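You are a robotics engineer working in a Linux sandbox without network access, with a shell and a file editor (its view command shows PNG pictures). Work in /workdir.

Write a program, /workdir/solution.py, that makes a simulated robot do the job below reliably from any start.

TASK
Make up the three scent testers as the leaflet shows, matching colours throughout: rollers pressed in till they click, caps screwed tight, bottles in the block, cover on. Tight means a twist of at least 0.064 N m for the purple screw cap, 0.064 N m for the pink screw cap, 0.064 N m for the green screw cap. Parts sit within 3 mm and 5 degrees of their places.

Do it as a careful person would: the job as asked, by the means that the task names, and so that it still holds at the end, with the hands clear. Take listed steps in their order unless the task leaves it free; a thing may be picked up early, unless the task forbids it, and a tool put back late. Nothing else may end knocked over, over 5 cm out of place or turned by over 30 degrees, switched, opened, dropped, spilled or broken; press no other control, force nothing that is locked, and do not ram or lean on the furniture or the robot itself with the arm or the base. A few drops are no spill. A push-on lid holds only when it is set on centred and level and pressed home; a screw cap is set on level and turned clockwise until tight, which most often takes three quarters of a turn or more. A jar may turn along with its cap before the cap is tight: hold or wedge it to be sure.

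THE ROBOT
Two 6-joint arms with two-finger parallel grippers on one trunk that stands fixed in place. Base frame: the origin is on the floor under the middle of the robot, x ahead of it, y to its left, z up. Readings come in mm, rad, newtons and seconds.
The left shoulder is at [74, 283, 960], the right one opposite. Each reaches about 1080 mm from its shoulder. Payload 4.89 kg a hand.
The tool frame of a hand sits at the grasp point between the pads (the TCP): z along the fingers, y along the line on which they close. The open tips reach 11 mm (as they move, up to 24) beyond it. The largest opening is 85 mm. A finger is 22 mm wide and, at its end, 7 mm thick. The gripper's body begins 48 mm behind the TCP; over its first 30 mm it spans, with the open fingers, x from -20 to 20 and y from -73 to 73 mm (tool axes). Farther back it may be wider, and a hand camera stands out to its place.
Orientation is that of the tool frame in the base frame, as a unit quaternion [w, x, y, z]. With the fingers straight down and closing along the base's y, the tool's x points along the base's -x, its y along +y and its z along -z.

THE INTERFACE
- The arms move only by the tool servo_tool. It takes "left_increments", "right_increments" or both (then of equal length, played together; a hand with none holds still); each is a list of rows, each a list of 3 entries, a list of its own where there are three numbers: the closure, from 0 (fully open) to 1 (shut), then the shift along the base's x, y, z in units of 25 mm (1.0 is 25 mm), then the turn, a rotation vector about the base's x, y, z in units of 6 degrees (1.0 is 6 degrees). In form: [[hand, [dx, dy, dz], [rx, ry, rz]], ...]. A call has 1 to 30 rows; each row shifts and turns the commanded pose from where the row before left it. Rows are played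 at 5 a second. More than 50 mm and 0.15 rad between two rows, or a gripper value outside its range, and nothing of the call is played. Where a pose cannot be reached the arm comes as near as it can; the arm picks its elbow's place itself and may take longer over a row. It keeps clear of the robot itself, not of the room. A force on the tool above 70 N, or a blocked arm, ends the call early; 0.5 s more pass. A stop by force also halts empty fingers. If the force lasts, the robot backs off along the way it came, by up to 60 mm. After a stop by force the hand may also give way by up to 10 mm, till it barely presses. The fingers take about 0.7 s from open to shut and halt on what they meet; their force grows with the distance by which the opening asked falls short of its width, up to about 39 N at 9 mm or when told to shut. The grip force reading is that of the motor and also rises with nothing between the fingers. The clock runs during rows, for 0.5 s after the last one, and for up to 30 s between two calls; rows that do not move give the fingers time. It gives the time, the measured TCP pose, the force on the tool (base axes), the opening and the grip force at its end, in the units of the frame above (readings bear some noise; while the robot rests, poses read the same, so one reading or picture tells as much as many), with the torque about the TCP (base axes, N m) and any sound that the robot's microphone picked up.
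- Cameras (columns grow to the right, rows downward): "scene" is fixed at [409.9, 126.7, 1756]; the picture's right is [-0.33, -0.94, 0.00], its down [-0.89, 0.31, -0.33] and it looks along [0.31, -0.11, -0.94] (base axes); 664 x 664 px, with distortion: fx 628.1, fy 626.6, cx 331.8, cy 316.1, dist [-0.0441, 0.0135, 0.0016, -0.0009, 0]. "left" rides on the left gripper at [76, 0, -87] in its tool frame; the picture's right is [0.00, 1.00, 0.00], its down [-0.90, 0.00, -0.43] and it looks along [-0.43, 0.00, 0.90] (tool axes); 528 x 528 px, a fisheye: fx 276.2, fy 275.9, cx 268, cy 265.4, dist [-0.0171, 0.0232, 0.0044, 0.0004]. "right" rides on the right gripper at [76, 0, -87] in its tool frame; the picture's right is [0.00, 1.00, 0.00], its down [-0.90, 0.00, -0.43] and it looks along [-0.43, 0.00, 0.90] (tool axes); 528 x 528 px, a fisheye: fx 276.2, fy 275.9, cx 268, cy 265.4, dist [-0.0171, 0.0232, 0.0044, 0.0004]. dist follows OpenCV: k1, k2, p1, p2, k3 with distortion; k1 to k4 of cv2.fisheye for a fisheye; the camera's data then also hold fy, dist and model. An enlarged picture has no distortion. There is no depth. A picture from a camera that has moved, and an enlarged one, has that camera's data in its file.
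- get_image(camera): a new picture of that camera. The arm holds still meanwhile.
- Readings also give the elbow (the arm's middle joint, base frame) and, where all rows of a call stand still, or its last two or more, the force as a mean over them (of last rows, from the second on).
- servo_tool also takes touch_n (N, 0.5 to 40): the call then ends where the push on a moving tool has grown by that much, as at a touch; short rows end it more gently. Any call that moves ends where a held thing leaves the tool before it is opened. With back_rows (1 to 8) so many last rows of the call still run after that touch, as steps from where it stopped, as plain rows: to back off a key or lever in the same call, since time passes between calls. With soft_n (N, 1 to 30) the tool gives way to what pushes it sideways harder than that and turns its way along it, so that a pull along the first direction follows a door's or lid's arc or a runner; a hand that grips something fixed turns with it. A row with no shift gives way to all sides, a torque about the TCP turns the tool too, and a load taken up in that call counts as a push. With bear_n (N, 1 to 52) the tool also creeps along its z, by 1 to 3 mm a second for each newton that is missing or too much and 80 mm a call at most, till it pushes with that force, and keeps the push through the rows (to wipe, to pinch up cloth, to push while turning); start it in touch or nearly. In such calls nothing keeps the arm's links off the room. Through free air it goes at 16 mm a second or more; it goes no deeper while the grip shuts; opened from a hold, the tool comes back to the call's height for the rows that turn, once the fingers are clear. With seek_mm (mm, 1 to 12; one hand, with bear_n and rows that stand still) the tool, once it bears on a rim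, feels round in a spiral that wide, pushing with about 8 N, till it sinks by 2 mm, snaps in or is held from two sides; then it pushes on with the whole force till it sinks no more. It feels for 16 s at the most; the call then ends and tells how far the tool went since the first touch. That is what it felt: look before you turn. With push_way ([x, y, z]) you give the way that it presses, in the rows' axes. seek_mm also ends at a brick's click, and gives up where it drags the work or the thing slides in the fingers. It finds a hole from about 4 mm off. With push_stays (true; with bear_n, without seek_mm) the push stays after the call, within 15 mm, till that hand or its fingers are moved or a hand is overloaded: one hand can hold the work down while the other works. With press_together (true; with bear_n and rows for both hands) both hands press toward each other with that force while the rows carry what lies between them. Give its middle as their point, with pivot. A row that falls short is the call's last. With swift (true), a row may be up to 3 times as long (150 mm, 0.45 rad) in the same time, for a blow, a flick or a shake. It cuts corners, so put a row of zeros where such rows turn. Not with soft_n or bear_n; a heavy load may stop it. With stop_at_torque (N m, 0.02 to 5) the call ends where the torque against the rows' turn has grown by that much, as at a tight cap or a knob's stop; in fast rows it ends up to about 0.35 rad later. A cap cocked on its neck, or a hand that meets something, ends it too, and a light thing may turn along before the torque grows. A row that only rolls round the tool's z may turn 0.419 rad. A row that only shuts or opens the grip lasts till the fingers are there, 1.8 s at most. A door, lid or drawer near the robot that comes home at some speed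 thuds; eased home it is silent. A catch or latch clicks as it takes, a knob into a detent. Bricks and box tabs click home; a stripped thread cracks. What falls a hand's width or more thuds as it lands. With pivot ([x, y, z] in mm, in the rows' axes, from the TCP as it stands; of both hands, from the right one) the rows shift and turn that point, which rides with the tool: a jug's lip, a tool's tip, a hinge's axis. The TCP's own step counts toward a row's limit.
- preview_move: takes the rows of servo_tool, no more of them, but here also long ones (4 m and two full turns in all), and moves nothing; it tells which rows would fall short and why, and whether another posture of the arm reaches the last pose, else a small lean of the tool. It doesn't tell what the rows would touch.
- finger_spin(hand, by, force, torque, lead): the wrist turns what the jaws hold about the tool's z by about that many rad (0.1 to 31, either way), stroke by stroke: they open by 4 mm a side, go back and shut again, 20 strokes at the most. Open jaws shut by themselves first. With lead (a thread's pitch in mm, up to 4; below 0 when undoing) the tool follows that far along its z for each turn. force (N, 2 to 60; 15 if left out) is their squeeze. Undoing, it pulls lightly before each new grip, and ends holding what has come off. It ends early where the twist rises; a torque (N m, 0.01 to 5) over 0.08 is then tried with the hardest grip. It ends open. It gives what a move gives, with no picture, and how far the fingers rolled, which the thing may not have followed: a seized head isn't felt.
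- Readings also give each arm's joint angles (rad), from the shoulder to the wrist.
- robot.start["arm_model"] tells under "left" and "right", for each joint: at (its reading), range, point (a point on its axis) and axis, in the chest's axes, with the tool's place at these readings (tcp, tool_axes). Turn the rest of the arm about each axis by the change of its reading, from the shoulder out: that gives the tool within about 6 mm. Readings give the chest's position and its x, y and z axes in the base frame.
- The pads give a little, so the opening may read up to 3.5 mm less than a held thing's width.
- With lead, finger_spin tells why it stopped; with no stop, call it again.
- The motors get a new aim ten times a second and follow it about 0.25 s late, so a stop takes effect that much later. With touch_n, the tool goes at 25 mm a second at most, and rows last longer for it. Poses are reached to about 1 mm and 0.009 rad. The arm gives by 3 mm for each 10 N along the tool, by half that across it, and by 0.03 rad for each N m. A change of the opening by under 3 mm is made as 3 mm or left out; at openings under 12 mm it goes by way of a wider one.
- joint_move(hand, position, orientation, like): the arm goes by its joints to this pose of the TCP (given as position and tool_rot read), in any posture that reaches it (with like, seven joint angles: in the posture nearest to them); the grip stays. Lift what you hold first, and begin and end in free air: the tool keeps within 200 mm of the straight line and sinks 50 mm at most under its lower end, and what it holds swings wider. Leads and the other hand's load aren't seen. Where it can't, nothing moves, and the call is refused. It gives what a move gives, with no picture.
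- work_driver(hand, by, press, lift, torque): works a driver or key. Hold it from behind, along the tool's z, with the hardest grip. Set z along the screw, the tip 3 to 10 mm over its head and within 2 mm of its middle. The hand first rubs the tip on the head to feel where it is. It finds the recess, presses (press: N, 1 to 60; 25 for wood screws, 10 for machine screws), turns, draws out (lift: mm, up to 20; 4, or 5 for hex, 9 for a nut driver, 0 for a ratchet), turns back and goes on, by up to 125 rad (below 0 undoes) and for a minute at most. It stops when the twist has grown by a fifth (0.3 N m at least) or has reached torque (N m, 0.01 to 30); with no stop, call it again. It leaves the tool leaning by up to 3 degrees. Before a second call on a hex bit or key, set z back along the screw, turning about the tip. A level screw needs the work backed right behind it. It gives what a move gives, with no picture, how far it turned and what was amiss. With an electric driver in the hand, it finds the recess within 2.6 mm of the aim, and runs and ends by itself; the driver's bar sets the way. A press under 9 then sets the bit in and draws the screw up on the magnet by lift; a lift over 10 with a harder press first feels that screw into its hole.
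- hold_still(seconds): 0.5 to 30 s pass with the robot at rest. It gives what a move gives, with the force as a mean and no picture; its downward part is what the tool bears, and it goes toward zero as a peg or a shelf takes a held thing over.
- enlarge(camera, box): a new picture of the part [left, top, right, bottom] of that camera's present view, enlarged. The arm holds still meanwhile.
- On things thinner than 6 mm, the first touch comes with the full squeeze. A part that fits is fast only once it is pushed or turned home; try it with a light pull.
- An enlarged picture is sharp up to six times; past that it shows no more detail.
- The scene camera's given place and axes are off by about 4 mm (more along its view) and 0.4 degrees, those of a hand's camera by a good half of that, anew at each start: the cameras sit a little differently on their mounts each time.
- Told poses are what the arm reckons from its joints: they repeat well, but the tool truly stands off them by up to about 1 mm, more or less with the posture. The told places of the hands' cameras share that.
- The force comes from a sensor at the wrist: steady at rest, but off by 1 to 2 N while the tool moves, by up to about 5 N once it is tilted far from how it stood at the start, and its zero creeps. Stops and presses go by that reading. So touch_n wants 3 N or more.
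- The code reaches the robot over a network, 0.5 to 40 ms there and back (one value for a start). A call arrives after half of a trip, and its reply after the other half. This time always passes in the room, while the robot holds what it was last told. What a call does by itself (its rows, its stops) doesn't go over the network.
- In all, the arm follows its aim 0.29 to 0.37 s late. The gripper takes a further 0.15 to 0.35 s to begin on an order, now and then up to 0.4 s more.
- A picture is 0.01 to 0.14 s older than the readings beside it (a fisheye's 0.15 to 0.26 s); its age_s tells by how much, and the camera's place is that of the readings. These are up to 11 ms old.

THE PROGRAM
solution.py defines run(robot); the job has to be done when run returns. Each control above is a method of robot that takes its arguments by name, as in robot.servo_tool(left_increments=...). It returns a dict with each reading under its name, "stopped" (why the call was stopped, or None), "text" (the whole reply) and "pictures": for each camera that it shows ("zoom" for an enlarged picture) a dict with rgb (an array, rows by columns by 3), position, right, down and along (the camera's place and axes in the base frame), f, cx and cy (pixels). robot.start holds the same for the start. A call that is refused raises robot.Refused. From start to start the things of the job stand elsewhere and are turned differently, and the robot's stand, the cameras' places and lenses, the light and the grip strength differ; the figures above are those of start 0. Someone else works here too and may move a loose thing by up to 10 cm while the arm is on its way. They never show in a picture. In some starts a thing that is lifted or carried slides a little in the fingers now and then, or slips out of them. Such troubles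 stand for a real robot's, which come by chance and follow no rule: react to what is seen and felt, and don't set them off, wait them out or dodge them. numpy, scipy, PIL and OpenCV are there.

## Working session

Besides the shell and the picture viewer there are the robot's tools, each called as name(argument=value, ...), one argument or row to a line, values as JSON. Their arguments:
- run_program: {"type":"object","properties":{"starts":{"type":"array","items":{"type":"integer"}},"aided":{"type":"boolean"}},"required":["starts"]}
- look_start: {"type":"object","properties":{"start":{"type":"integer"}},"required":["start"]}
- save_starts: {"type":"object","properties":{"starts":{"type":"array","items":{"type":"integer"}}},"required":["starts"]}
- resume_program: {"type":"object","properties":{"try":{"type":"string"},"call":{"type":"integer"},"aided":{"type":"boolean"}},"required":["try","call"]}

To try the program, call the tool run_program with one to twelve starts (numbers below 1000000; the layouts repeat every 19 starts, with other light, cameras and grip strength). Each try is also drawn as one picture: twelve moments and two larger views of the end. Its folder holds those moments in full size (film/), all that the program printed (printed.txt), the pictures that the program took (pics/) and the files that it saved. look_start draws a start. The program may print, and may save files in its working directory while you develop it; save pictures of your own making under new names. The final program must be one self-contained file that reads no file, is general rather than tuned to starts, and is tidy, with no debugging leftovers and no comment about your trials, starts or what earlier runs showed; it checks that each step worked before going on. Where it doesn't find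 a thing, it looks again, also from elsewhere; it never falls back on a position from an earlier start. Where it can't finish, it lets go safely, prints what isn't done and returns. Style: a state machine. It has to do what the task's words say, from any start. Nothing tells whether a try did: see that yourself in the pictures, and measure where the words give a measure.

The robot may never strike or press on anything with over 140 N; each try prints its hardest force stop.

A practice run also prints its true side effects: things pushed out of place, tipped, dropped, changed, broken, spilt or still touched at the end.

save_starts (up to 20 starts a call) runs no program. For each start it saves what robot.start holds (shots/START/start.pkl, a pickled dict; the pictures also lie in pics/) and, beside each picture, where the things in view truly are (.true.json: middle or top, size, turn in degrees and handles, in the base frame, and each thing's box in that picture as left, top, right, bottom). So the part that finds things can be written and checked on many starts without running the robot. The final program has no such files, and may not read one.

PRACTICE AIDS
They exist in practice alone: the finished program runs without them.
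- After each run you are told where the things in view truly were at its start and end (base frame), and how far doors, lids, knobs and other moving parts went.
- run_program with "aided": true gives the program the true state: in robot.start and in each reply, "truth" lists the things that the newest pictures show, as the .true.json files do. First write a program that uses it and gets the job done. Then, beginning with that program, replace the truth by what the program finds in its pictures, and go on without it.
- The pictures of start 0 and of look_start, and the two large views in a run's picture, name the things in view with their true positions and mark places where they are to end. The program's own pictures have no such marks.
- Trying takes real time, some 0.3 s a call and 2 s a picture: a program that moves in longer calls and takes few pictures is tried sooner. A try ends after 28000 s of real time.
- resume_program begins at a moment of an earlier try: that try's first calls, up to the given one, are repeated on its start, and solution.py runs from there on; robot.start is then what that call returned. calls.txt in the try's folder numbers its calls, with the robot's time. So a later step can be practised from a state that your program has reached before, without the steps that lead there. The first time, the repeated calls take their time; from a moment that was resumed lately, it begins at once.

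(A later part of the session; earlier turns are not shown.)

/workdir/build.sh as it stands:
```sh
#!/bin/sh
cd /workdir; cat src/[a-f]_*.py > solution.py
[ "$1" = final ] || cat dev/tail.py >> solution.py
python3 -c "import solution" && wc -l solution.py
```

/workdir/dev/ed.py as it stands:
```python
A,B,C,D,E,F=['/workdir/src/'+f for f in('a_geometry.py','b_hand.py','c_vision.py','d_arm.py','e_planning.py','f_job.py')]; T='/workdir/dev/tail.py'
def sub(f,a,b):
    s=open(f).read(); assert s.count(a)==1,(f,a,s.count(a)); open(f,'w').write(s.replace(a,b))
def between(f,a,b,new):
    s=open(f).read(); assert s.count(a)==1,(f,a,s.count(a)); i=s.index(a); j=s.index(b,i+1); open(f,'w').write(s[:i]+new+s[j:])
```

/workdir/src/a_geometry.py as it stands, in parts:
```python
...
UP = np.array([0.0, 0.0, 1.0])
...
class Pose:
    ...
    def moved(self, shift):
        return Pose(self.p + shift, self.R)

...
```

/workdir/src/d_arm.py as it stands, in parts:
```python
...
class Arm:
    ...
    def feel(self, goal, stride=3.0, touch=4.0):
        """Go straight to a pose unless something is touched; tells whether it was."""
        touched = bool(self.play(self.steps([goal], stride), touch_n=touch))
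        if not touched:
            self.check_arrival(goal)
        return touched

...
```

```bash
cd /workdir && cat src/d_arm.py src/e_planning.py
```

```text
# ---------------------------------------------------------------------------------------------- moving

STILL = (np.zeros(3), np.zeros(3))
STRIDE, STRIDE_ANGLE = 42.0, 0.14   # the most that one row shifts and turns


class Arm:
    """One arm with its hand and camera."""

    def __init__(self, robot, name):
        self.robot, self.name, self.side = robot, name, SIDES[name]
        self.home = Pose([480, 450 * self.side, 1050], tool(np.pi))
        self.mount, self.riders, self.grip = CAMERA, [], None
        self.closure, self.steady, self.sounds = 0.0, True, []
        self.note(robot.start)

    @property
    def load(self):
        return self.riders[0] if self.riders else None

    def note(self, reply):
        axes = Rotation.from_quat(np.roll(reply[f"{self.name}_tool_rot"], -1)).as_matrix()
        self.pose = Pose(reply[f"{self.name}_position"], axes)
        self.width = reply[f"{self.name}_grip_width"]
        self.force = np.array(reply[f"{self.name}_force"])
        self.twist = reply[f"{self.name}_ft_torque"][2]
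        if reply.get("heard"):
            self.sounds.append(str(reply["heard"]))

    def balls(self):
        hand = self.pose.at(np.vstack([box(*np.linspace(*limits, 3).T) for limits in hand_boxes(int(self.width))]))
        return np.vstack([link_balls(posture(self.side, self.pose).joints), np.insert(hand, 3, 6, axis=1)])

    def held(self):
        """The balls of what the hand holds, in tool axes."""
        balls = np.vstack([np.zeros((0, 4)), *(part.balls() for load in self.riders for part in load.group())])
        return np.column_stack([self.pose.local(balls[:, :3]), balls[:, 3]])

    def play(self, steps, **options):
        """Run steps (shift, turn); gives why they were stopped, or None. A load that got away is trouble."""
        rows = [[self.closure, (shift / 25).tolist(), (angle / (6 * DEG)).tolist()] for shift, angle in steps]
        self.steady = len(steps) > 1 and steps[-1] is steps[-2] is STILL
        for first in range(0, len(rows), 30):
            reply = self.robot.servo_tool(**{f"{self.name}_increments": rows[first:first + 30]}, **options)
            self.note(reply)
            load = self.load
            if load and self.width < self.grip.width / 2:
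                load.put(None)
                raise Trouble(f"the {load} slipped out of the fingers")
            if reply["stopped"]:
                self.steady = False
                return reply["stopped"]
        return None

    def steps(self, poses, stride=STRIDE):
        steps = []
        for before, after in zip([self.pose, *poses], poses):
            shift, angle = after.p - before.p, turn_between(before.R, after.R)
            count = int(max(np.linalg.norm(shift) / stride, np.linalg.norm(angle) / STRIDE_ANGLE)) + 1
            steps += [(shift / count, angle / count)] * count
        return steps

    def follow(self, poses):
        """Pass through poses in free air and come to rest."""
        stopped = self.play(self.steps(poses) + [STILL, STILL])
        if stopped:
            raise Trouble(f"the {self.name} arm was {stopped}")
        self.check_arrival(poses[-1])

    def rise(self, height):
        """Go straight up from where the hand may be pressing on something."""
        goal = self.pose.moved(height * UP)
        self.play(self.steps([goal], 16))
        self.follow([goal])

    def check_arrival(self, goal):
        if np.linalg.norm(goal.p - self.pose.p) + 100 * np.linalg.norm(turn_between(self.pose.R, goal.R)) > 12:
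            raise Trouble(f"the {self.name} arm fell short")

    def feel(self, goal, stride=3.0, touch=4.0):
        """Go straight to a pose unless something is touched; tells whether it was."""
        touched = bool(self.play(self.steps([goal], stride), touch_n=touch))
        if not touched:
            self.check_arrival(goal)
        return touched

    def approach(self, goal):
        """Like feel, but slowing down and making up for its errors toward the end."""
        way = unit(goal.p - self.pose.p)
        for short, stride in ((10.4, 5.5), (5.2, 3.2), (0, 3.2)):
            if (goal.p - self.pose.p) @ way > short + 2 and self.feel(goal.moved(-short * way), stride):
                return True
        return False

    def bear(self, force):
        """Push along the fingers."""
        self.play([STILL] * 6, bear_n=force)

    def open_to(self, width):
        self.closure = 1 - width / OPEN
        self.play([STILL])

    def picture(self, window):
        if not self.steady:
            self.play([STILL, STILL])
        return self.robot.enlarge(camera=self.name, box=[int(edge) for edge in window])["pictures"]["zoom"]

    def view(self, window):
        """An enlarged picture of a window of the camera's view, in which the hand itself is disregarded."""
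        picture = self.picture(window)
        axes = Rotation.from_matrix(np.column_stack([picture[key] for key in ("right", "down", "along")])).as_matrix()
        hand = Pose(self.pose.p, axes @ CAMERA.R.T)
        view = View(picture, hand @ self.mount)
        for corners in hand_corners(round(self.width))[:9]:
            view.hide(hand.at(corners))
        return view

    def look(self, point, radius):
        """A view of what lies within a radius of a point."""
        x, y, z = (self.pose @ self.mount).local(point)
        half = np.clip(FISHEYE_F * np.arctan(radius / np.linalg.norm([x, y, z])), 44, 170)
        centre = FISHEYE_CENTRE + FISHEYE_F * np.arctan2(np.hypot(x, y), z) * unit([x, y])
        centre = np.clip(centre, half, FISHEYE_SIZE - half)
        return self.view([*(centre - half), *(centre + half)])


# ---------------------------------------------------------------------------------------------- planning

HOVER = 45.0   # how far before a grip the hand stops to look
LIFT = 32.0    # how far it rises straight up from a grip or a release
STROKE_STEP, TWIST = 7.5 * DEG, 90 * DEG   # a screwing stroke's step, and the length of a tightening stroke

Seat = namedtuple("Seat", "base offset depth")   # where a part goes, and how far it sinks to get there
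Plan = namedtuple("Plan", "score arm thing grip spin seat")


def seat_pose(seat):
    return seat.base.pose @ seat.offset if seat.base else seat.offset


def spun(pose, spin):
    return pose @ Pose(R=turn(spin * UP))


def spins(kind, pose, grip):
    """The turns about a part's own axis that leave it as it is and that suit a grip."""
    if kind in ("block", "cover", "rack"):
        return [0, np.pi]
    if abs(pose.R[2, 2]) < 0.5:
        return [np.pi * (grip.lean < 0)]
    return np.arange(0, 360, 8) * DEG


@lru_cache(maxsize=None)
def grip_pose(kind, grip):
    """The tool's pose in a part's frame. At a strong lean the fingers end just short of the bench under a lying part."""
    axes, reach = turn([grip.endwise * np.pi / 2, 0, 0]) @ tool(0, grip.lean * DEG), tip_reach(grip.width)
    tips, past = box((-11, 11), (0,), (reach,)), 11.0
    for _ in range(3):
        pose = Pose((past - reach) * axes[:, 2], axes)
        pose = pose.moved(UP * (grip.low - pose.at(tips)[:, 2].min()))
        if abs(grip.lean) > 40:
            lying = spun(lying_pose(kind, (0, 0), 0), np.pi * (grip.lean < 0)) @ pose
            past = min(past + (lying.at(tips)[:, 2].min() - BENCH - 0.7) / -lying.R[2, 2], 11)
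    return pose


class Clearance:
    """The room that an arm has among the bench, the things on it but some, and further balls."""

    def __init__(self, world, arm, apart=(), *further):
        self.side, self.edge = arm.side, world.edge
        apart = [*apart, *(arm.load.group() if arm.load else ())]
        self.balls = np.vstack([world.backdrop, *further,
                                *(thing.balls() for thing in world.things if thing.pose and thing not in apart)])

    def over_bench(self, points):
        return np.hypot(np.maximum(self.edge - points[:, 0], 0), np.maximum(points[:, 2] - BENCH, 0))

    def between(self, balls):
        return (cdist(balls[:, :3], self.balls[:, :3]) - balls[:, 3:] - self.balls[:, 3]).min()

    def gap(self, pose, width, load=None):
        """The least distance of arm, hand and load (balls in tool axes) from anything; -inf if out of reach."""
        arm = posture(self.side, pose)
        if arm.slack < -2.5 or abs(arm.roll) > ROLL_LIMIT or not SLANT_LIMITS[0] < arm.slant < SLANT_LIMITS[1]:
            return -np.inf
        rounds = link_balls(arm.joints)
        if load is not None:
            rounds = np.vstack([rounds, np.column_stack([pose.at(load[:, :3]), load[:, 3]])])
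        boxes, corners = hand_boxes(int(width)), hand_corners(int(width))
        near = self.balls[np.linalg.norm(self.balls[:, :3] - pose.backed(55).p, axis=1) < 160]
        local = pose.local(near[:, :3])[:, None]
        outside = np.maximum(np.maximum(boxes[:, 0] - local, local - boxes[:, 1]), 0)
        return min(self.between(rounds), (self.over_bench(rounds) - rounds[:, 3]).min(),
                   (np.linalg.norm(outside, axis=2) - near[:, 3:]).min(initial=99),
                   self.over_bench(pose.at(corners[4:].reshape(-1, 3))).min() - 4)

    def score(self, poses, width):
        """How good a series of tool poses is: by the room round them, the reach to spare and the wrist's ease."""
        least = 10.0
        for pose in poses:
            least = min(least, self.gap(pose, width))
            if least < 1:
                return -np.inf
        arms = [posture(self.side, pose) for pose in poses]
        slack, roll = min(arm.slack for arm in arms), max(abs(arm.roll) for arm in arms)
        return -np.inf if slack < 0 or roll > ROLL_LIMIT - 0.05 else least + min(slack, 30) / 10 - 0.3 * roll ** 2


class World:
    """What is known of the bench and the things on it."""

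    def __init__(self):
        self.edge, self.leaflet, self.backdrop = 400.0, None, np.array([[2000, 0, 0, 0]])
        self.block, self.cover, self.rack = Thing("block"), Thing("cover"), Thing("rack")
        self.bottles, self.rollers, self.caps = ({colour: Thing(kind, colour) for colour in COLOURS}
                                                 for kind in ("bottle", "roller", "cap"))
        self.things = [self.block, self.cover, self.rack,
                       *self.bottles.values(), *self.rollers.values(), *self.caps.values()]

    def set_limits(self, edge, leaflet):
        """Take the leaflet's face, and a wall before the clutter behind it, as things to keep away from."""
        across, up = np.meshgrid(np.linspace(-0.48, 0.48, 18) * LEAFLET_WIDTH, np.linspace(0, 0.98, 14))
        depth = np.interp(up.ravel(), (0, 0.3, 1), (17, 36, 99))
        face = np.column_stack([depth, across.ravel(), 239 * up.ravel(), np.full(up.size, 20)])
        wall = np.insert(box((190,), np.arange(-800, 801, 50), np.arange(20, 221, 50)), 3, 40, axis=1)
        self.edge, self.leaflet, self.backdrop = edge, leaflet, np.vstack([face, wall])
        self.backdrop[:, :3] = leaflet.at(self.backdrop[:, :3])

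    def in_bounds(self, points):
        """Whether points lie over the part of the bench that is worked on."""
        local = self.leaflet.local(points)
        return (points[..., 0] > self.edge - 5) & (local[..., 0] < np.where(abs(local[..., 1]) < 230, 0, 110))

    def seat(self, thing):
        if thing.kind == "bottle":
            return Seat(self.block, Pose([HOLES[COLOURS.index(thing.colour)], 0, HOLE_FLOOR]), SUNK["bottle"])
        if thing.kind == "cover":
            return Seat(self.block, Pose(UP * COVER_SEAT), 70.0)
        return Seat(self.bottles[thing.colour], Pose(UP * CAP_REST), 7.0 if thing.kind == "roller" else 22.5)

    @contextmanager
    def assembled(self, apart=None, only=None):
        """In thought, seat all bottles, rollers and caps but one; or only one."""
        with in_thought(self.things):
            for thing in self.things:
                if thing.colour and thing.base is None and thing is not apart and only in (None, thing):
                    thing.put(seat_pose(self.seat(thing)), self.seat(thing).base)
            yield

    def is_free(self, thing, pose, margin):
        """Whether a loose thing would have room at a pose."""
        others = np.vstack([self.backdrop, *(other.balls() for other in self.things
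                                             if other.pose and other not in thing.group())])
        balls = np.column_stack([pose.at(thing.shape.bulk[:, :3]), thing.shape.bulk[:, 3]])
        return (balls[:, 0].min() > self.edge + 20 and self.in_bounds(balls[:, :3]).all()
                and (cdist(balls[:, :3], others[:, :3]) - balls[:, 3:] - others[:, 3]).min() > margin)

    def best_pick(self, arm, thing, grip):
        """Score and spin of the best way for an arm to take a thing with a grip."""
        room = Clearance(self, arm, [thing] if thing is self.block else thing.group())

        def score(spin):
            pose = spun(thing.pose, spin) @ grip_pose(thing.kind, grip)
            ease = room.score([pose, pose.backed(HOVER), pose.backed(HOVER / 3), pose.moved(LIFT * UP)], grip.opening)
            sight = np.linspace(pose.backed(HOVER).at(CAMERA.p), thing.middle, 14)[:-2]
            return ease - 5 * (ease > -np.inf and room.between(np.insert(sight, 3, 12, axis=1)) < 0)

        return max((score(spin), spin) for spin in spins(thing.kind, thing.pose, grip))

    def best_placing(self, arm, thing, grip, seat):
        """Score and spin of the best way for an arm to put a thing, held with a grip, on a seat."""
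        target = [] if seat.base in (None, self.block) else seat.base.group()
        room = Clearance(self, arm, thing.group() + target)

        def score(spin):
            pose = spun(seat_pose(seat), spin) @ grip_pose(thing.kind, grip)
            return room.score([pose, pose.moved(UP * max(seat.depth + 12, LIFT))], grip.width + 8)

        return max((score(spin), spin) for spin in spins(thing.kind, seat_pose(seat), grip))

    def picks(self, arms, thing, makeshift=False):
        """The ways to take a thing as it is now, as plans without a seat."""
        if thing.lying:
            options = thing.grips.lying + thing.grips.makeshift * makeshift
        else:
            options = thing.grips.standing if thing.pose.R[2, 2] > 0 else thing.grips.upturned * makeshift
        ways = [(arm, grip, *self.best_pick(arm, thing, grip), rank) for arm in arms for rank, grip in enumerate(options)]
        return [Plan(score - 1.5 * rank, arm, thing, grip, spin, None)
                for arm, grip, score, spin, rank in ways if score > -np.inf]

    def plans(self, picks, seat, placing):
        """Those picks that can be completed on a seat; placing(arm, grip) gives the score of that."""
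        plans = [pick._replace(score=pick.score + placing(pick.arm, pick.grip), seat=seat) for pick in picks]
        return [plan for plan in plans if plan.score > -np.inf]

    def placer(self, thing, seat):
        return lru_cache(maxsize=None)(lambda arm, grip: self.best_placing(arm, thing, grip, seat)[0])

    def direct_plans(self, arms, thing):
        seat = self.seat(thing)
        return self.plans(self.picks(arms, thing), seat, self.placer(thing, seat))

    def rests(self, thing, near):
        """Free poses in which a thing could wait on the bench, those near a place first."""
        spots = box(np.arange(self.edge + 50, self.leaflet.p[0] - 40, 35), np.arange(-385, 386, 35), (0,))
        for spot in sorted(spots, key=lambda spot: np.linalg.norm((spot - near)[:2])):
            if thing.colour is None:
                poses = [upright(spot, yaw) for yaw in np.arange(0, 180, 45) * DEG]
            else:
                poses = resting_poses(thing.kind, spot)[0]
            if self.is_free(thing, upright(spot), 28):
                yield from (pose for pose in poses if self.is_free(thing, pose, 18))

    def relay_plans(self, arms, thing):
        """Plans that set a thing down where it can then be taken straight to its seat."""
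        picks, seat = self.picks(arms, thing, makeshift=True), self.seat(thing)
        with self.assembled(thing, only=seat.base):
            placing, found = self.placer(thing, seat), []
            placings = [placing(arm, grip) for arm in arms for grip in thing.grips.lying + thing.grips.standing]
        if not picks or max(placings) == -np.inf:
            return []
        for pose in itertools.islice(self.rests(thing, [self.edge + 110, self.block.pose.p[1] / 2, 0]), 240):
            rest = Seat(None, pose, 0)
            first = self.plans(picks, rest, self.placer(thing, rest))
            with self.assembled(thing):
                thing.put(pose)
                second = first and self.plans(self.picks(arms, thing), seat, placing)
            if second:
                found += [plan._replace(score=plan.score + max(then.score for then in second)) for plan in first]
            if len({id(plan.seat) for plan in found}) > 8:
                break
        return found

    def stroke(self, arm, bottle, cap_height):
        """The longest clockwise series of tool poses in which an arm can turn a bottle's cap from above."""
        room = Clearance(self, arm, bottle.group())
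        place = bottle.pose.at(grip_pose("bottle", TOP_GRIP).p + UP * (cap_height - CAP_HOME))
        poses = [Pose(place, tool(azimuth)) for azimuth in np.arange(0, 2 * np.pi - 0.01, STROKE_STEP)]
        poses.sort(key=lambda pose: posture(arm.side, pose).roll)
        best, first = [], None
        for index, pose in enumerate(poses):
            if room.gap(pose, TOP_GRIP.width) < 1:
                first = None
            elif room.score([pose, pose.backed(HOVER)], TOP_GRIP.opening) > -np.inf:
                first = index if first is None else first
                best = max(best, poses[first:index + 1], key=len)
        return best

    def station(self, arm, helper, bottle):
        """Where an arm can twist a tester's cap while the helper holds the body: the helper's pose and the twist's ends."""
        rooms = [Clearance(self, each, bottle.group()) for each in (arm, helper)]
        top, side = grip_pose("bottle", TOP_GRIP), grip_pose("bottle", BODY_GRIP)
        spots = box(np.arange(self.edge + 70, self.leaflet.p[0] - 60, 40), np.arange(-200, 201, 40), (785, 815, 850, 885))
        for spot in sorted(spots, key=lambda spot: np.linalg.norm((spot - bottle.pose.p)[:2]) + 3 * spot[2]):
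            if rooms[0].between(bottle.shape.bulk + [*spot, 0]) < 18:
                continue
            for azimuth in np.arange(90, 151, 15) * DEG * -helper.side:
                foot = upright(spot, azimuth, spot[2])
                hold, ends = foot @ side, [spun(foot, spin) @ top for spin in (TWIST / 2, -TWIST / 2)]
                if (rooms[1].score([hold, hold.backed(35), hold.backed(70)], BODY_GRIP.opening) > 10
                        and rooms[0].score([*ends, foot @ top], TOP_GRIP.opening) > 10):
                    return hold, ends
        return None

    def pressing(self, arms, thing):
        """The arm and the tool axes that suit best to press on the top of a seated part with shut fingers."""
        place = thing.pose.at(UP * (thing.shape.size[2] + tip_reach(0)))
        rooms = {arm: Clearance(self, arm, [thing]) for arm in arms}
        options = [(arm, Pose(place, tool(azimuth))) for arm in arms for azimuth in np.arange(0, 360, 20) * DEG]
        arm, pose = max(options, key=lambda way: rooms[way[0]].score([way[1].moved(12 * UP)], 0))
        return arm, pose.R

    def vantage(self, arm, goal):
        """A tool pose over a goal at the block and turned as it is, from which the camera sees the block well."""
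        room, held = Clearance(self, arm), arm.held()
        lowest = goal.at(np.vstack([held[:, :3] - held[:, 3:] * goal.R[2], [0, 0, tip_reach(arm.width)]]))[:, 2].min()
        rise = max(part.corners()[:, 2].max() for part in self.block.group()) + 14 - lowest
        marks = self.block.pose.at(box((-64, -42, -21, 0, 21, 42, 64), (STRIP_Y, 0, -STRIP_Y), (BLOCK_TOP + 5,)))
        frame = upright(goal.p, bearing(goal.R[:, 1]), goal.p[2] + max(rise, 0))
        shifts = box(*[np.arange(-120, 121, 30)] * 2, (0, 30, 70))
        options = [(Pose(frame.at(shift), goal.R), np.linalg.norm(shift) / 400) for shift in shifts]
        options.sort(key=lambda option: option[1] - in_sight(option[0], arm.width, held, marks).mean())
        return next((pose for pose, _ in options if room.gap(pose, arm.width, held) > 12), Pose(frame.p, goal.R))

    def rehearse(self, arms, least=-np.inf):
        """The loose parts in the order in which they go in best, and the score of the hardest of these steps."""
        def ease(thing):
            options = thing.grips.standing if thing.kind in ("bottle", "cover") else thing.grips.lying
            return max(self.best_placing(arm, thing, grip, self.seat(thing))[0] - rank / 2
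                       for arm in arms for rank, grip in enumerate(options))

        stages = [[thing for thing in parts if thing.base is None]
                  for parts in (self.bottles.values(), self.rollers.values(), self.caps.values(), [self.cover])]
        places = {thing: thing.pose for stage in stages for thing in stage}
        order, worst = [], np.inf
        with self.assembled():
            if not all(any(len(self.stroke(arm, bottle, CAP_REST)) * STROKE_STEP > np.pi for arm in arms)
                       for bottle in self.bottles.values()):
                worst = -np.inf
            for stage in reversed(stages):
                while stage and worst >= least:
                    scores = [ease(thing) for thing in stage]
                    order.insert(0, stage.pop(np.argmax(scores)))
                    order[0].put(places[order[0]])
                    worst = min(worst, max(scores))
        return order, worst

    def boxed_in(self, arms, thing):
        """Whether a loose part will be out of the hands' reach once the testers stand in the block."""
        with self.assembled(thing):
            return not self.picks(arms, thing, makeshift=True)

    def shift_plans(self, arms, thing, works):
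        """Plans that move a thing as little as it takes for works() to hold."""
        picks = self.picks(arms, thing, makeshift=True)
        distances = {"rack": (18, 30), "block": (20, 32, 43, 75)}.get(thing.kind, (45, 75, 110, 25))
        yaws = (0, 12, -12, 23, -23) if thing is self.block else (0,)
        for far, yaw, way in itertools.product(distances, yaws, (180, 135, 225, 90, 270, 45, 315, 0)) if picks else ():
            rest = Seat(None, Pose(thing.pose.p + far * heading(way * DEG), turn(yaw * DEG * UP) @ thing.pose.R), 0)
            plans = self.is_free(thing, rest.offset, 10) and self.plans(picks, rest, self.placer(thing, rest))
            with in_thought([thing]):
                thing.put(rest.offset)
                if plans and works():
                    return plans
        return []

    def room_plans(self, arms, thing):
        """Plans that shift a neighbour which keeps the hands from taking a thing."""
        for other in self.things:
            if other is not thing and other.base is None and other.pose and np.linalg.norm(other.middle - thing.middle) < 190:
                with in_thought([other]):
                    other.put(None)
                    helps = self.picks(arms, thing, makeshift=True)
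                plans = helps and self.shift_plans(arms, other, lambda: self.picks(arms, thing, makeshift=True))
                if plans:
                    return plans
        return []

    def route(self, arm, goal, *further):
        """Tool poses that lead clear of everything from where an arm is to a goal: up, across and down.

        A load is carried as low as may be; an empty hand rather passes over anything that may stand on the bench."""
        room, held = Clearance(self, arm, (), *further), arm.held()
        start, end = coordinates(arm.side, arm.pose), coordinates(arm.side, goal)
        snug = [min(room.gap(pose, arm.width, held) - 1.5, 3) for pose in (arm.pose, goal)]
        low, high = (0, 810, 835, 860), (885, 915, 950, 1000, 1060)
        heights = low + high if arm.load or np.linalg.norm((end - start)[:2]) < 60 else high + low[::-1]
        for back, height in itertools.product((0, 50, 110, 220), heights):
            up, over = start.copy(), end.copy()
            up[2], over[2] = max(start[2], height), max(end[2], height)
            via = (up + over) / 2 - [back, 0, 0, 0, 0, 0]
            if abs(start[5] - end[5]) > 0.6:
                flatter, steeper = sorted((start, end), key=lambda numbers: abs(numbers[5]))
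                via[3:] = steeper[3], 0, flatter[5]
            poses, corners = [], [start, up, via, over, end]
            for a, b, margin in zip(corners, corners[1:], (snug[0], 12, 12, snug[1])):
                count = int(np.ceil(max(np.linalg.norm(b[:3] - a[:3]) / 38, np.linalg.norm(b[3:] - a[3:]) / 0.135)))
                leg = [within_reach(arm.side, numbers) for numbers in np.linspace(a, b, 2 * count + 1)[1:]]
                if any(room.gap(pose, arm.width, held) < margin for pose in leg):
                    break
                poses += leg[1::2] + leg[-1:] * (b is not via or back > 0)
            else:
                return poses or [goal]
        raise Trouble(f"the {arm.name} arm finds no way")
```

```bash
cd /workdir && cat src/f_job.py
```

```text
# ---------------------------------------------------------------------------------------------- the job

WIDE = (118, 20, 418, 320)                                      # the window of a hand's camera that looks straight down
FINGER_WINDOWS = (110, 280, 230, 400), (310, 280, 430, 400)
LOOKOUT_HEIGHT = 1020.0
# how far past the bench's edge the camera stands, the azimuth of its side of the hand, and its places along the bench
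SEARCH_ROUNDS = ((150, 90, (190, 420)), (110, 180, (130, 390)), (230, 110, (60, 290, 520)), (20, 180, (0, 230, 460)))
THREAD_ANGLE = 620 * DEG    # enough to run a cap down its thread
TIGHT = 0.064               # N m
# where to try round the place where a seat is seen: x along the line on which the fingers close, y where a part may slide
PROBES = sorted((np.array([1.13 * i, 1.3 * (j + i % 2 / 2), 0]) for i in range(-2, 3) for j in range(-4, 4)),
                key=lambda aside: np.hypot(1.7 * aside[0], aside[1]))[:25]
ENTERED = {"bottle": 12.0, "roller": 3.5, "cap": 10.0, "cover": 9.0}   # a part this near its seat is past the rim
SETBACKS = 20               # how many are put up with


class Job:
    """The state machine. A state does one step, checks it and gives the next state; a failed check raises Trouble."""

    def __init__(self, robot):
        self.world, self.arms = World(), [Arm(robot, name) for name in SIDES]
        self.missing = set(self.world.things)   # to be looked for
        self.fast = set()                       # rollers clicked in, caps run down, bottles tightened, cover pressed
        self.plan, self.origin, self.order = None, None, []
        self.setbacks, self.surprises, self.failed_ways = 0, Counter(), Counter()

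    # ------------------------------------------------------------------ what the states share

    @property
    def holder(self):
        return next((arm for arm in self.arms if arm.load), None)

    def other(self, arm):
        return self.arms[arm is self.arms[0]]

    def travel(self, arm, goal):
        arm.follow(self.world.route(arm, goal, self.other(arm).balls()))

    def park(self, arm):
        if np.linalg.norm(arm.pose.p - arm.home.p) > 30:
            self.travel(arm, arm.home)

    def move(self, arm, goal):
        """Bring an arm to a pose through free air, with the other one out of its way."""
        self.park(self.other(arm))
        self.travel(arm, goal)

    def look(self, arm, place, radius, apart=()):
        """A close view of a place, without the known things that stand before it."""
        view = arm.look(place, radius)
        for thing in set(self.world.things) - {*self.missing, *apart}:
            if thing.pose and np.linalg.norm(thing.middle - view.camera.p) < np.linalg.norm(place - view.camera.p):
                view.hide(thing.corners())
        return view

    def sight_block(self, arm, goal):
        """Go near a goal at the block and see exactly where the block stands."""
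        block = self.world.block
        self.move(arm, self.world.vantage(arm, goal))
        if not trace_block(self.look(arm, block.middle + 15 * UP, 85, block.group()), block):
            raise Trouble("the block is not where it was")

    def sight_loose(self, arm, thing):
        """See exactly where a thing lies on the bench under the hand."""
        before, view = thing.pose, self.look(arm, thing.middle, 0.6 * max(thing.shape.size) + 15 + 8 * len(thing.riders), thing.group())
        if thing.kind == "cover":
            traces = (trace_cover(view, before @ Pose([along, 0, 0]), np.array([4, 4, 0, 0, 0, 0.06]))
                      for along in (0, 10, -10, 20, -20, 30, -30, 40, -40))
            found = next(filter(None, traces), None)
            thing.put(found or before)
        elif thing.kind == "rack":
            found = self.find_box(view, thing, thing.middle, 100)
        else:
            found = identify(view, [thing], thing.middle, tumbled=True, expected=True)
        if not found:
            raise Trouble(f"the {thing} is not where it was")
        if thing.kind == "cap":
            if thing.pose.R[:, 2] @ before.R[:, 2] < 0:
                turn_over(thing)
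            orient_cap(view, thing)

    def grasp(self, arm, goal, grip, thing):
        """Go round a thing with the open fingers and shut them on it."""
        if arm.approach(goal) and np.linalg.norm(arm.pose.p - goal.p) > 3:
            raise Trouble(f"the fingers met something on their way to the {thing}")
        arm.open_to(0)
        arm.grip, width = grip, arm.width
        if abs(width - grip.width) > 1.8:
            if thing.kind == "cap" and width < 0.7 * grip.width:
                thing.put(None)
            arm.open_to(grip.opening)
            raise Trouble(f"the fingers shut to {width:.0f} mm on the {thing}")

    def lower(self, arm, goal, depth):
        """Lower the load till it stands; if it lands on the rim of its seat, lift it and try a little to the side."""
        thing, axes = arm.load, turn(bearing(goal.R[:, 1]) * UP)
        touched, rims = arm.approach(goal.moved(UP * (depth + 2))), []
        for aside in (axes @ probe for probe in (PROBES if depth else PROBES[:1])):
            if touched:
                clear = arm.pose.moved(UP * min(6, depth))
                arm.play(arm.steps([clear], 3) + [((goal.p + aside - clear.p) * [1, 1, 0], np.zeros(3))])
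            touched = arm.feel(goal.moved(aside - 6 * UP), 2.6, 6)
            if depth and thing is self.world.cover and arm.pose.p[2] < goal.p[2] + 18:   # a push fit, which holds it up early
                arm.play(arm.steps([arm.pose.moved(-22 * UP)], 2.6), touch_n=20)
            if not touched:
                break
            height = arm.pose.p[2] - goal.p[2]
            if height < min(ENTERED[thing.kind] if depth else 10, max(rims, default=np.inf) - 3.8):
                return
            rims.append(height)
        raise Trouble(f"the {thing} did not come to stand at its place")

    def let_go(self, arm, seat):
        thing = arm.load
        thing.put(seat_pose(seat), seat.base)
        arm.open_to(max(arm.width, arm.grip.width) + 8)
        arm.rise(max(seat.depth + 12, LIFT))

    # ------------------------------------------------------------------ finding things

    def survey(self):
        """Find the bench's edge and the leaflet from above."""
        views, x = [], 825 - 30 * (self.setbacks % 4)
        for arm in self.arms:
            arm.follow([arm.pose.lifted_to(LOOKOUT_HEIGHT)])
        for arm, y in itertools.product(self.arms, (390, 130)):
            self.move(arm, Pose([x, y * arm.side, LOOKOUT_HEIGHT], tool(np.pi)))
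            views.append(arm.view(WIDE))
        limits = find_limits(views)
        if not limits:
            raise Trouble("the bench's edge and the leaflet are not seen")
        self.world.set_limits(*limits)
        return self.calibrate

    def calibrate(self):
        """Learn how each camera sits on its hand, from the open fingers seen against the bench."""
        for arm in reversed(self.arms):
            best = 0.0
            for y in (400, 300, 500, 200):
                self.move(arm, Pose([self.world.edge + 10, y * arm.side, 950], tool(np.pi)))
                mount, share = camera_mount([arm.picture(window) for window in FINGER_WINDOWS])
                if share > max(best, 0.7):
                    arm.mount, best = mount, share
                if best >= 0.9:
                    break
        return self.choose

    def search(self):
        """Look over the bench from one place after another till nothing is missing."""
        world, self.order = self.world, []
        for number, (depth, azimuth, places) in enumerate(SEARCH_ROUNDS):
            for arm, y in itertools.product(self.arms, places):
                if self.missing:
                    axes = tool(azimuth * DEG * arm.side)
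                    place = [world.edge + depth, (y + 15 * (self.setbacks % 3)) * arm.side, LOOKOUT_HEIGHT]
                    self.move(arm, within_reach(arm.side, coordinates(arm.side, Pose(place - CAMERA.p[0] * axes[:, 0], axes))))
                    self.scan(arm, tumbled=number > 0 or self.plan is not None)
            self.missing.discard(world.rack)
            if not self.missing:
                return self.choose
        raise Trouble("not found: " + ", ".join(sorted(map(str, self.missing))))

    def find_box(self, view, thing, near, half):
        """Put the cover or the rack in place by its outline; tells whether it was seen."""
        def allowed(points):
            local = abs(self.world.block.pose.local(points))
            fitting = view.sample(cv2.blur(view.looks[look], (25, 25)), points)
            return self.world.in_bounds(points) & ((local[..., 0] > 85) | (local[..., 1] > 45)) & (fitting > 0)

        look, image = ("bench", view.warmth) if thing.kind == "cover" else ("wood", -view.looks["wood"])
        pose, contrast = find_rectangle(view, image, thing.kind, near, half, allowed)
        if contrast > 0.76:
            thing.put(pose)
        return contrast > 0.76

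    def check_seat(self, arm, view, thing):
        """See whether a part that got away has fallen onto its seat."""
        seat, company = self.world.seat(thing), self.world.block.group()
        if seat.base in company and view.shows(seat_pose(seat).p):
            close = self.look(arm, seat_pose(seat).p + 30 * UP, 55, company)
            with in_thought([thing, seat.base]):
                thing.put(seat_pose(seat), seat.base)
                seated = close.agreement(thing.group(), company).get(thing.colour, -1) > 0.35
            if seated:
                thing.put(seat_pose(seat), seat.base)
                self.missing.remove(thing)

    def scan(self, arm, tumbled):
        """Look for the missing things in a wide view, and closely at each likely place."""
        world, block, view = self.world, self.world.block, arm.view(WIDE)
        for guess in block_guesses(view):
            if block in self.missing and world.in_bounds(guess.p):
                close = self.look(arm, guess.p + 30 * UP, 100, block.group())
                block.put(guess)
                settle(close, block, 0.12)
                if trace_block(close, block):
                    self.missing.remove(block)
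        if block in self.missing:
            return
        if self.plan and self.plan.thing.colour and self.plan.thing in self.missing:
            self.check_seat(arm, view, self.plan.thing)
        for thing in self.missing & {world.cover, world.rack}:
            if self.find_box(view, thing, view.on_level(view.centre, BENCH), 250):
                self.missing.remove(thing)
        for colour in COLOURS:
            kin = [thing for thing in world.things if thing.colour == colour and thing.base is None]
            for pixel in view.blobs(colour, 8):
                place = view.on_level(pixel, BENCH + 12)
                for thing in set(world.things) - {world.cover, world.rack, *self.missing}:
                    if thing.pose:
                        view.hide(thing.corners())
                if self.missing.intersection(kin) and world.in_bounds(place) and view.shows(place):
                    close = self.look(arm, place, 70 if tumbled else 45)
                    found = identify(close, kin, place, tumbled)
                    self.missing.discard(found)
                    if found and found.kind == "cap":
                        orient_cap(close, found)

    # ------------------------------------------------------------------ deciding

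    def choose(self):
        """Decide what comes next."""
        world = self.world
        if world.leaflet is None:
            return self.survey
        if self.holder:
            if self.missing:
                return self.set_aside
            return self.tighten if self.plan.grip == TOP_GRIP and self.plan.thing not in self.fast else self.deliver
        if self.missing:
            return self.search
        if not self.order and not world.cover.base:
            return self.arrange
        for thing in world.things:
            if thing.base and thing not in self.fast:
                if thing.kind != "bottle":
                    return partial(self.screw if thing.kind == "cap" else self.press, thing)
                if thing.grips is GRIPS["tester"]:
                    return self.adopt([plan for plan in world.direct_plans(self.arms, thing)
                                       if world.station(plan.arm, self.other(plan.arm), thing)], thing)
        return self.finish if world.cover.base else self.next_part

    def adopt(self, plans, thing):
        if not plans:
            raise Trouble(f"there is no way to handle the {thing}")
        self.plan = max(plans, key=lambda plan: plan.score - 3 * self.failed_ways[plan[1:4]])
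        return self.fetch

    def arrange(self):
        """Settle the order of the parts; first shift the block, if the hands would not get at it where it stands."""
        world = self.world
        order, worst = world.rehearse(self.arms)
        plans = worst < 4 and world.shift_plans(self.arms, world.block, lambda: world.rehearse(self.arms, 5)[1] >= 5)
        if plans:
            return self.adopt(plans, world.block)
        self.order = order
        return self.choose

    def next_part(self):
        """Plan to bring the next part to its seat, by way of another place or after making room if need be."""
        world, loose = self.world, [thing for thing in self.order if thing.base is None]
        for thing in loose:
            plans = thing.kind in ("roller", "cap") and world.boxed_in(self.arms, thing) and world.relay_plans(self.arms, thing)
            if plans:
                return self.adopt(plans, thing)
        for thing in (thing for thing in loose if thing.kind == loose[0].kind):
            for planner in (world.direct_plans, world.relay_plans, world.room_plans):
                plans = planner(self.arms, thing)
                if plans:
                    return self.adopt(plans, thing)
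        return self.adopt([], loose[0])

    # ------------------------------------------------------------------ handling

    def fetch(self):
        """Take up the part of the plan, after a last look at it."""
        _, arm, thing, grip, spin, _ = self.plan
        hold = grip_pose(thing.kind, grip)
        planned = spun(thing.pose, spin) @ hold
        arm.open_to(grip.opening)
        if thing in self.world.block.group():
            self.sight_block(arm, planned)
            self.move(arm, (spun(thing.pose, spin) @ hold).backed(HOVER))
        else:
            self.move(arm, planned.backed(HOVER))
            self.sight_loose(arm, thing)
        goal = spun(thing.pose, spin) @ hold
        if np.linalg.norm(goal.p - planned.p) > 7 or np.linalg.norm(turn_between(planned.R, goal.R)) > 12 * DEG:
            self.surprises[thing] += 1
            if self.surprises[thing] % 4 == 0:
                raise Trouble(f"the {thing} keeps lying otherwise than thought")
            return self.choose
        arm.follow([goal.backed(HOVER - 4)])
        self.grasp(arm, goal, grip, thing)
        self.origin, rise = thing.pose.p, self.world.seat(thing).depth + 12 if thing.base else LIFT
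        thing.put(Pose(arm.pose.at(arm.pose.local(goal.p) * [1, 0, 1]), arm.pose.R) @ hold.inverse(), arm)
        arm.follow([arm.pose.moved(rise * UP)])
        return self.choose

    def deliver(self):
        """Put the load on its seat."""
        world, (_, arm, thing, grip, _, seat) = self.world, self.plan
        score, spin = world.best_placing(arm, thing, grip, seat)
        if score == -np.inf:
            raise Trouble(f"the place for the {thing} is out of reach")
        if seat.base:
            self.sight_block(arm, spun(seat_pose(seat), spin) @ thing.offset.inverse())
        if seat.base and thing is world.cover:
            view = arm.look(thing.pose.at(UP * thing.shape.size[2]), 110)
            thing.put(trace_cover(view, thing.pose, np.array([1, 1, 3, 0, 0, 0.01])) or thing.pose, arm)
        goal = spun(seat_pose(seat), spin) @ thing.offset.inverse()
        self.move(arm, goal.moved(UP * (seat.depth + 14)))
        try:
            self.lower(arm, goal, seat.depth)
        finally:
            if seat.base and thing is world.cover and not arm.load:   # it has slid down over the testers by itself
                thing.put(seat_pose(seat), seat.base)
        self.let_go(arm, seat)
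        return self.choose

    def set_aside(self):
        """Plan to put the load on a free place of the bench, near where it came from."""
        _, arm, thing, grip, _, _ = self.plan
        for pose in self.world.rests(thing, self.origin + 40 * heading(2.4 * self.setbacks)):
            if self.world.best_placing(arm, thing, grip, Seat(None, pose, 0))[0] > 0:
                self.plan = self.plan._replace(seat=Seat(None, pose, 0))
                return self.deliver
        raise Trouble(f"there is no place for the {thing}")

    def press(self, thing):
        """Press a roller in till it clicks, or the cover home, with the tips of the shut fingers."""
        arm, axes = self.world.pressing(self.arms, thing)
        tips, roller = UP * (thing.shape.size[2] + tip_reach(0)), thing.kind == "roller"
        arm.open_to(0)
        if roller:
            self.sight_block(arm, Pose(thing.pose.at(tips), axes))
        goal = Pose(thing.pose.at(tips), axes)
        self.move(arm, goal.moved(20 * UP))
        arm.sounds.clear()
        if arm.approach(goal.moved(-7 * UP)):
            for force in (30, 50) if roller else (48,):
                if not arm.sounds:
                    arm.bear(force)
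        proud = arm.pose.p[2] - goal.p[2]
        arm.rise(LIFT)
        if proud < -5.5:
            thing.put(None)
            raise Trouble(f"the {thing} is not on its seat")
        if proud > 1.5 and not arm.sounds:
            raise Trouble(f"the {thing} did not go home")
        self.fast.add(thing)
        if roller:
            thing.put(thing.base.pose.moved(ROLLER_SEAT * UP), thing.base)
        return self.choose

    def screw(self, cap):
        """Run a cap down its thread, stroke by stroke, as far as it goes before the bottle turns along."""
        world, bottle, grip = self.world, cap.base, TOP_GRIP
        arm = max(self.arms, key=lambda arm: len(world.stroke(arm, bottle, CAP_REST)))
        turned = 0.0
        arm.open_to(grip.opening)
        while turned < THREAD_ANGLE:
            poses = world.stroke(arm, bottle, cap.offset.p[2])
            if len(poses) < 6:
                raise Trouble(f"there is no room to turn the {cap}")
            if not turned:
                self.sight_block(arm, poses[0])
                poses = world.stroke(arm, bottle, cap.offset.p[2])
            self.move(arm, poses[0].backed(30))
            self.grasp(arm, poses[0], grip, cap)
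            height, count = arm.pose.p[2], len(poses) - 1
            stopped = arm.play([(np.zeros(3), -UP * STROKE_STEP * count / (count // 2))] * (count // 2) + [STILL], bear_n=4)
            level = np.clip(cap.offset.p[2] + arm.pose.p[2] - height, CAP_HOME, CAP_REST)
            cap.put(bottle.pose.moved(level * UP), bottle)
            turned += count * STROKE_STEP
            arm.open_to(grip.opening)
            arm.follow([arm.pose.backed(30)])
            if stopped:
                raise Trouble(f"the {cap} could not be turned: {stopped}")
        if cap.offset.p[2] > CAP_REST - 2:
            raise Trouble(f"the {cap} did not take the thread")
        self.fast.add(cap)
        bottle.grips = GRIPS["tester"]
        return self.choose

    def tighten(self):
        """Twist the cap of the tester in the hand tight, while the other hand holds its bottle."""
        arm, bottle = self.plan.arm, self.plan.thing
        helper = self.other(arm)
        station = self.world.station(arm, helper, bottle)
        if not station:
            raise Trouble(f"there is no room to hold the {bottle}")
        hold, (start, end) = station
        self.move(arm, start)
        helper.open_to(BODY_GRIP.opening)
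        self.travel(helper, hold.backed(70))
        try:
            self.grasp(helper, hold, BODY_GRIP, bottle)
            for _ in range(6):
                if self.twist(arm, end):
                    self.fast.add(bottle)
                    return self.choose
                arm.open_to(TOP_GRIP.opening)
                arm.follow([Pose(arm.pose.p, start.R)])
                arm.open_to(0)
            raise Trouble(f"the cap of the {bottle} does not get tight")
        finally:
            arm.open_to(0)
            helper.open_to(BODY_GRIP.opening)
            helper.follow([hold.backed(70)])

    def twist(self, arm, end):
        """Turn clockwise toward a pose till the cap resists well beyond what counts as tight; tells whether it did."""
        arm.play([STILL] * 3)
        slack, twists = arm.twist, [0.0]
        while turn_between(arm.pose.R, end.R)[2] < -3 * DEG:
            arm.play([(np.zeros(3), -UP * (2.2 if max(twists) > 0.03 else 6) * DEG), STILL, STILL])
            twists.append(arm.twist - slack)
            if twists[-1] > 3 * TIGHT or sum(twist > 1.5 * TIGHT for twist in twists) > 11:
                return True
        return False

    # ------------------------------------------------------------------ ending

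    def recover(self):
        """After trouble: draw the hands clear and doubt the places of all that lies loose."""
        world = self.world
        if self.plan:
            self.failed_ways[self.plan[1:4]] += 1
        for arm in self.arms:
            if not arm.load and arm.width > 3 and arm.closure == 1:
                arm.open_to(min(arm.width + 8, OPEN))
            if arm.pose.p[2] < 900:
                arm.play(arm.steps([arm.pose.moved(UP * (35 + 50 * (arm.load is world.cover)))], 5), touch_n=15)
        if not world.cover.base or self.holder:
            self.missing.update(thing for thing in world.things if thing.base is None)
        return self.choose

    def finish(self):
        for arm in self.arms:
            self.park(arm)

    def give_up(self):
        """Set down what is held and leave the hands clear."""
        if self.holder:
            self.set_aside()()
        return self.finish

    def undone(self):
        return [str(thing) for thing in self.world.things
                if thing.kind not in ("block", "rack") and not (isinstance(thing.base, Thing) and thing in self.fast)]


def run(robot):
    job = Job(robot)
    state = job.survey
    while state:
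        try:
            state = state()
        except (Trouble, robot.Refused) as trouble:
            print("Trouble:", trouble)
            job.setbacks += 1
            state = job.recover if job.setbacks < SETBACKS else job.give_up if job.setbacks < SETBACKS + 3 else None
    print("Not done: " + ", ".join(job.undone()) if job.undone() else "The three testers are made up.")
```

```bash
cd /workdir && python3 - <<'EOF'
exec(open('/workdir/dev/ed.py').read())
sub(F, "touched = arm.feel(goal.moved(aside - 6 * UP), 2.6, 6)", "touched = arm.feel(goal.moved(aside - 10 * UP), 2.6, 6)")
EOF
./build.sh; cat dev/tail.py; cat dev/sum.sh; python3 dev/sh.py 030_start16 "(562,611)" 2 500
```

```text
1771 solution.py


# ================================================================ development aids
import pickle, time, builtins
np.set_printoptions(precision=1, suppress=True, linewidth=220)
NAMES={'bottle':'%s tester bottle','cap':'%s screw cap','roller':'%s roller','block':'tester block','cover':'clear cover','rack':'roller rack'}
_fe=fit_edges
def fit_edges(m,s,r):
    x,sh=_fe(m,s,r); Dev.share=sh; return x,sh
_tb=trace_block
def trace_block(v,b):
    Dev.share=-1; return _tb(v,b)
class Dev:
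    truth={}; fresh=set(); clock=0; calls=0; job=None; shots=[]; tag=''
def tname(t): return NAMES[t.kind]%t.colour if t.colour else NAMES[t.kind]
LOG=[]
def say(*a): LOG.append(' '.join(map(str,('%4.0f #%d'%(Dev.clock,Dev.calls),*a))))
def print(*a): say(*a); builtins.print(*a)
class Spy:
    def __init__(s,r): s.r=r; s.start=r.start; s.Refused=r.Refused; s.note(r.start)
    def note(s,r):
        Dev.clock=r.get('clock',Dev.clock)
        if r.get('pictures') and r.get('truth') is not None:
            Dev.fresh={t['name'] for t in r['truth']}
            for t in r['truth']:
                old=Dev.truth.get(t['name']); Dev.truth[t['name']]=t
                th=Dev.job and next((x for x in Dev.job.world.things if tname(x)==t['name']),None)
                if old and th and th.base is None and np.linalg.norm(np.subtract(old['centre'],t['centre']))>8 and (th.pose is None or np.linalg.norm(th.middle-t['centre'])>8):
                    say('   ** truth moved',t['name'],old['centre'],'->',t['centre'],t['yaw'],t['tilt'])
        return r
    def servo_tool(s,**k):
        r=s.note(s.r.servo_tool(**k)); Dev.calls+=1
        ex=[l for l in r['text'].split('\n') if l and not l.startswith(('clock','left_','right_','chest','left joints','right joints'))]
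        h='left' if 'left_increments' in k else 'right'
        ex=[e for e in ex if not e.startswith('hardest')]
        if any('leant' in e for e in ex): builtins.print(Dev.calls,ex)
        if ex : say('   !!',['touch' if 'as was asked' in e else e[:200] for e in ex],r[h+'_position'],r[h+'_force'])
        return r
    def enlarge(s,**k):
        Dev.calls+=1; return s.note(s.r.enlarge(**k))
def err(t):
    T=Dev.truth.get(tname(t))
    if not T or tname(t) not in Dev.fresh or t.pose is None: return ''
    if t.lying: y=wrap(bearing(t.pose.R[:,2])+np.pi*(t.kind=='cap')-T['yaw']*DEG)/DEG
    elif t.colour: y=0
    else: y=(wrap(bearing(t.pose.R[:,0])-T['yaw']*DEG)/DEG+90)%180-90
    return 'err %s %.0f tilt %s'%(t.middle-T['centre'],y,T['tilt'])
def keep(tag,view,things,arm):
    Dev.shots.append(dict(tag=tag,call=Dev.calls,png=cv2.imencode('.jpg',view.rgb,[1,97])[1],f=view.f,centre=view.centre,camera=(view.camera.p,view.camera.R),clear=np.packbits(view.clear),
        hand=(arm.pose.p,arm.pose.R,arm.width),things=[(t.kind,t.colour,t.pose and (t.pose.p,t.pose.R),isinstance(t.base,Thing) and str(t.base)) for t in things],truth={n:Dev.truth[n] for n in Dev.fresh}))
_view=Arm.view
def view(arm,w):
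    Dev.view=_view(arm,w); Dev.arm=arm; return Dev.view
Arm.view=view
def wrapm(name,after=None,before=None):
    f=getattr(Job,name,None)
    if not f: return
    def g(job,*a,**k):
        if before: before(job,*a)
        r=None
        try:
            r=f(job,*a,**k); return r
        finally:
            if after: after(job,r,*a)
    setattr(Job,name,g)
def a_block(job,r,arm,goal):
    b=job.world.block; keep('block',Dev.view,b.group(),arm)
    say('  block',b.pose.p[:2],'%.1f'%(bearing(b.pose.R[:,0])/DEG),'z %.1f'%(b.pose.p[2]-750),err(b)[:-7],'%.2f'%Dev.share)
def a_loose(job,r,arm,t):
    keep('loose',Dev.view,t.group(),arm); say('  hover',t,err(t),{k[:2]:round(float(v),2) for k,v in Dev.view.agreement([t]).items()},end_contrast(Dev.view,t) if t.kind=='cap' else '')
def a_search(job,r):
    say('searched; missing',[str(t) for t in job.missing])
    for t in job.world.things:
        T=Dev.truth.get(tname(t))
        if T and t.pose and t.base is None:
            Dev.fresh.add(tname(t)); e=err(t)
            if np.linalg.norm((t.middle-T['centre'])[:2])>3 or abs(float(e.split()[-3]))>12: say('      ',t,e)
def a_lower(job,r,arm,goal,depth):
    say('  lowered',arm.pose.p-goal.p,'F',arm.force)
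def b_lower(job,arm,goal,depth):
    held(arm,'held')
def held(arm,tag):
    t=arm.load; v=arm.look(t.middle,50 if t.colour else 110); keep(tag,v,t.group(),arm)
    T=Dev.truth.get(tname(t)); say('  '+tag,err(t),'tool',T and arm.pose.R.T@(T['centre']-t.middle),'w',arm.width,'F',arm.force)
wrapm('deliver',before=lambda job:held(job.holder,'lifted'))
wrapm('sight_block',a_block); wrapm('sight_loose',a_loose); wrapm('search',a_search); wrapm('lower',a_lower,b_lower)
wrapm('scan',lambda job,r,arm:None)
wrapm('survey',lambda job,r:say('survey',job.world.edge,job.world.leaflet and job.world.leaflet.p))
wrapm('calibrate',lambda job,r:say('calibrated',[(a.mount.p-CAMERA.p,turn_between(CAMERA.R,a.mount.R)/DEG) for a in job.arms]))
wrapm('fetch',before=lambda job:say('FETCH',job.plan.thing,job.plan.arm.name,job.plan.grip.lean,"endwise"*job.plan.grip.endwise,'%.0f'%job.plan.score,'' if job.plan.seat.base else 'to rest %s'%job.plan.seat.offset.p))
wrapm('grasp',lambda job,r,arm,goal,*a:say('  grasp',arm.width,arm.pose.p-goal.p))
wrapm('press',lambda job,r,t:say('PRESSED',t))
wrapm('screw',lambda job,r,t:say('SCREWED',t,t.offset.p))
wrapm('tighten',lambda job,r:say('TIGHTENED'))
_play=Arm.play
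def play(arm,steps,**k):
    r=_play(arm,steps,**k)
    if 'bear_n' in k: say('   bore',k['bear_n'],'z %.1f'%arm.pose.p[2],arm.force,arm.twist)
    Dev.tw.append(arm.twist); return r
Dev.tw=[]; Arm.play=play
wrapm('twist',lambda job,r,*a:say('  twist',r,Dev.tw),lambda job,*a:Dev.tw.clear())
_init=Job.__init__
def init(job,robot): _init(job,robot); Dev.job=job
Job.__init__=init
_run=run; SETBACKS=7
def run(robot):
    t0=time.process_time()
    try: _run(Spy(robot))
    finally:
        say('cpu %.0f'%(time.process_time()-t0),Dev.job.setbacks); pickle.dump(Dev.shots,open('shots.pkl','wb')); open('log.txt','w').write('\n'.join(LOG)+'\n')
#!/bin/sh
# context of troubles in the logs of a batch
for f in /workdir/runs/$1*/log.txt; do echo "== $f $(grep -c touch $f) touches, $(tail -1 $f)"; grep -B${2:-3} -E "Trouble|thud|crack" $f | cut -c1-190 | head -${3:-30}; grep "truth moved" $f | cut -c1-160 | head -4; done
```

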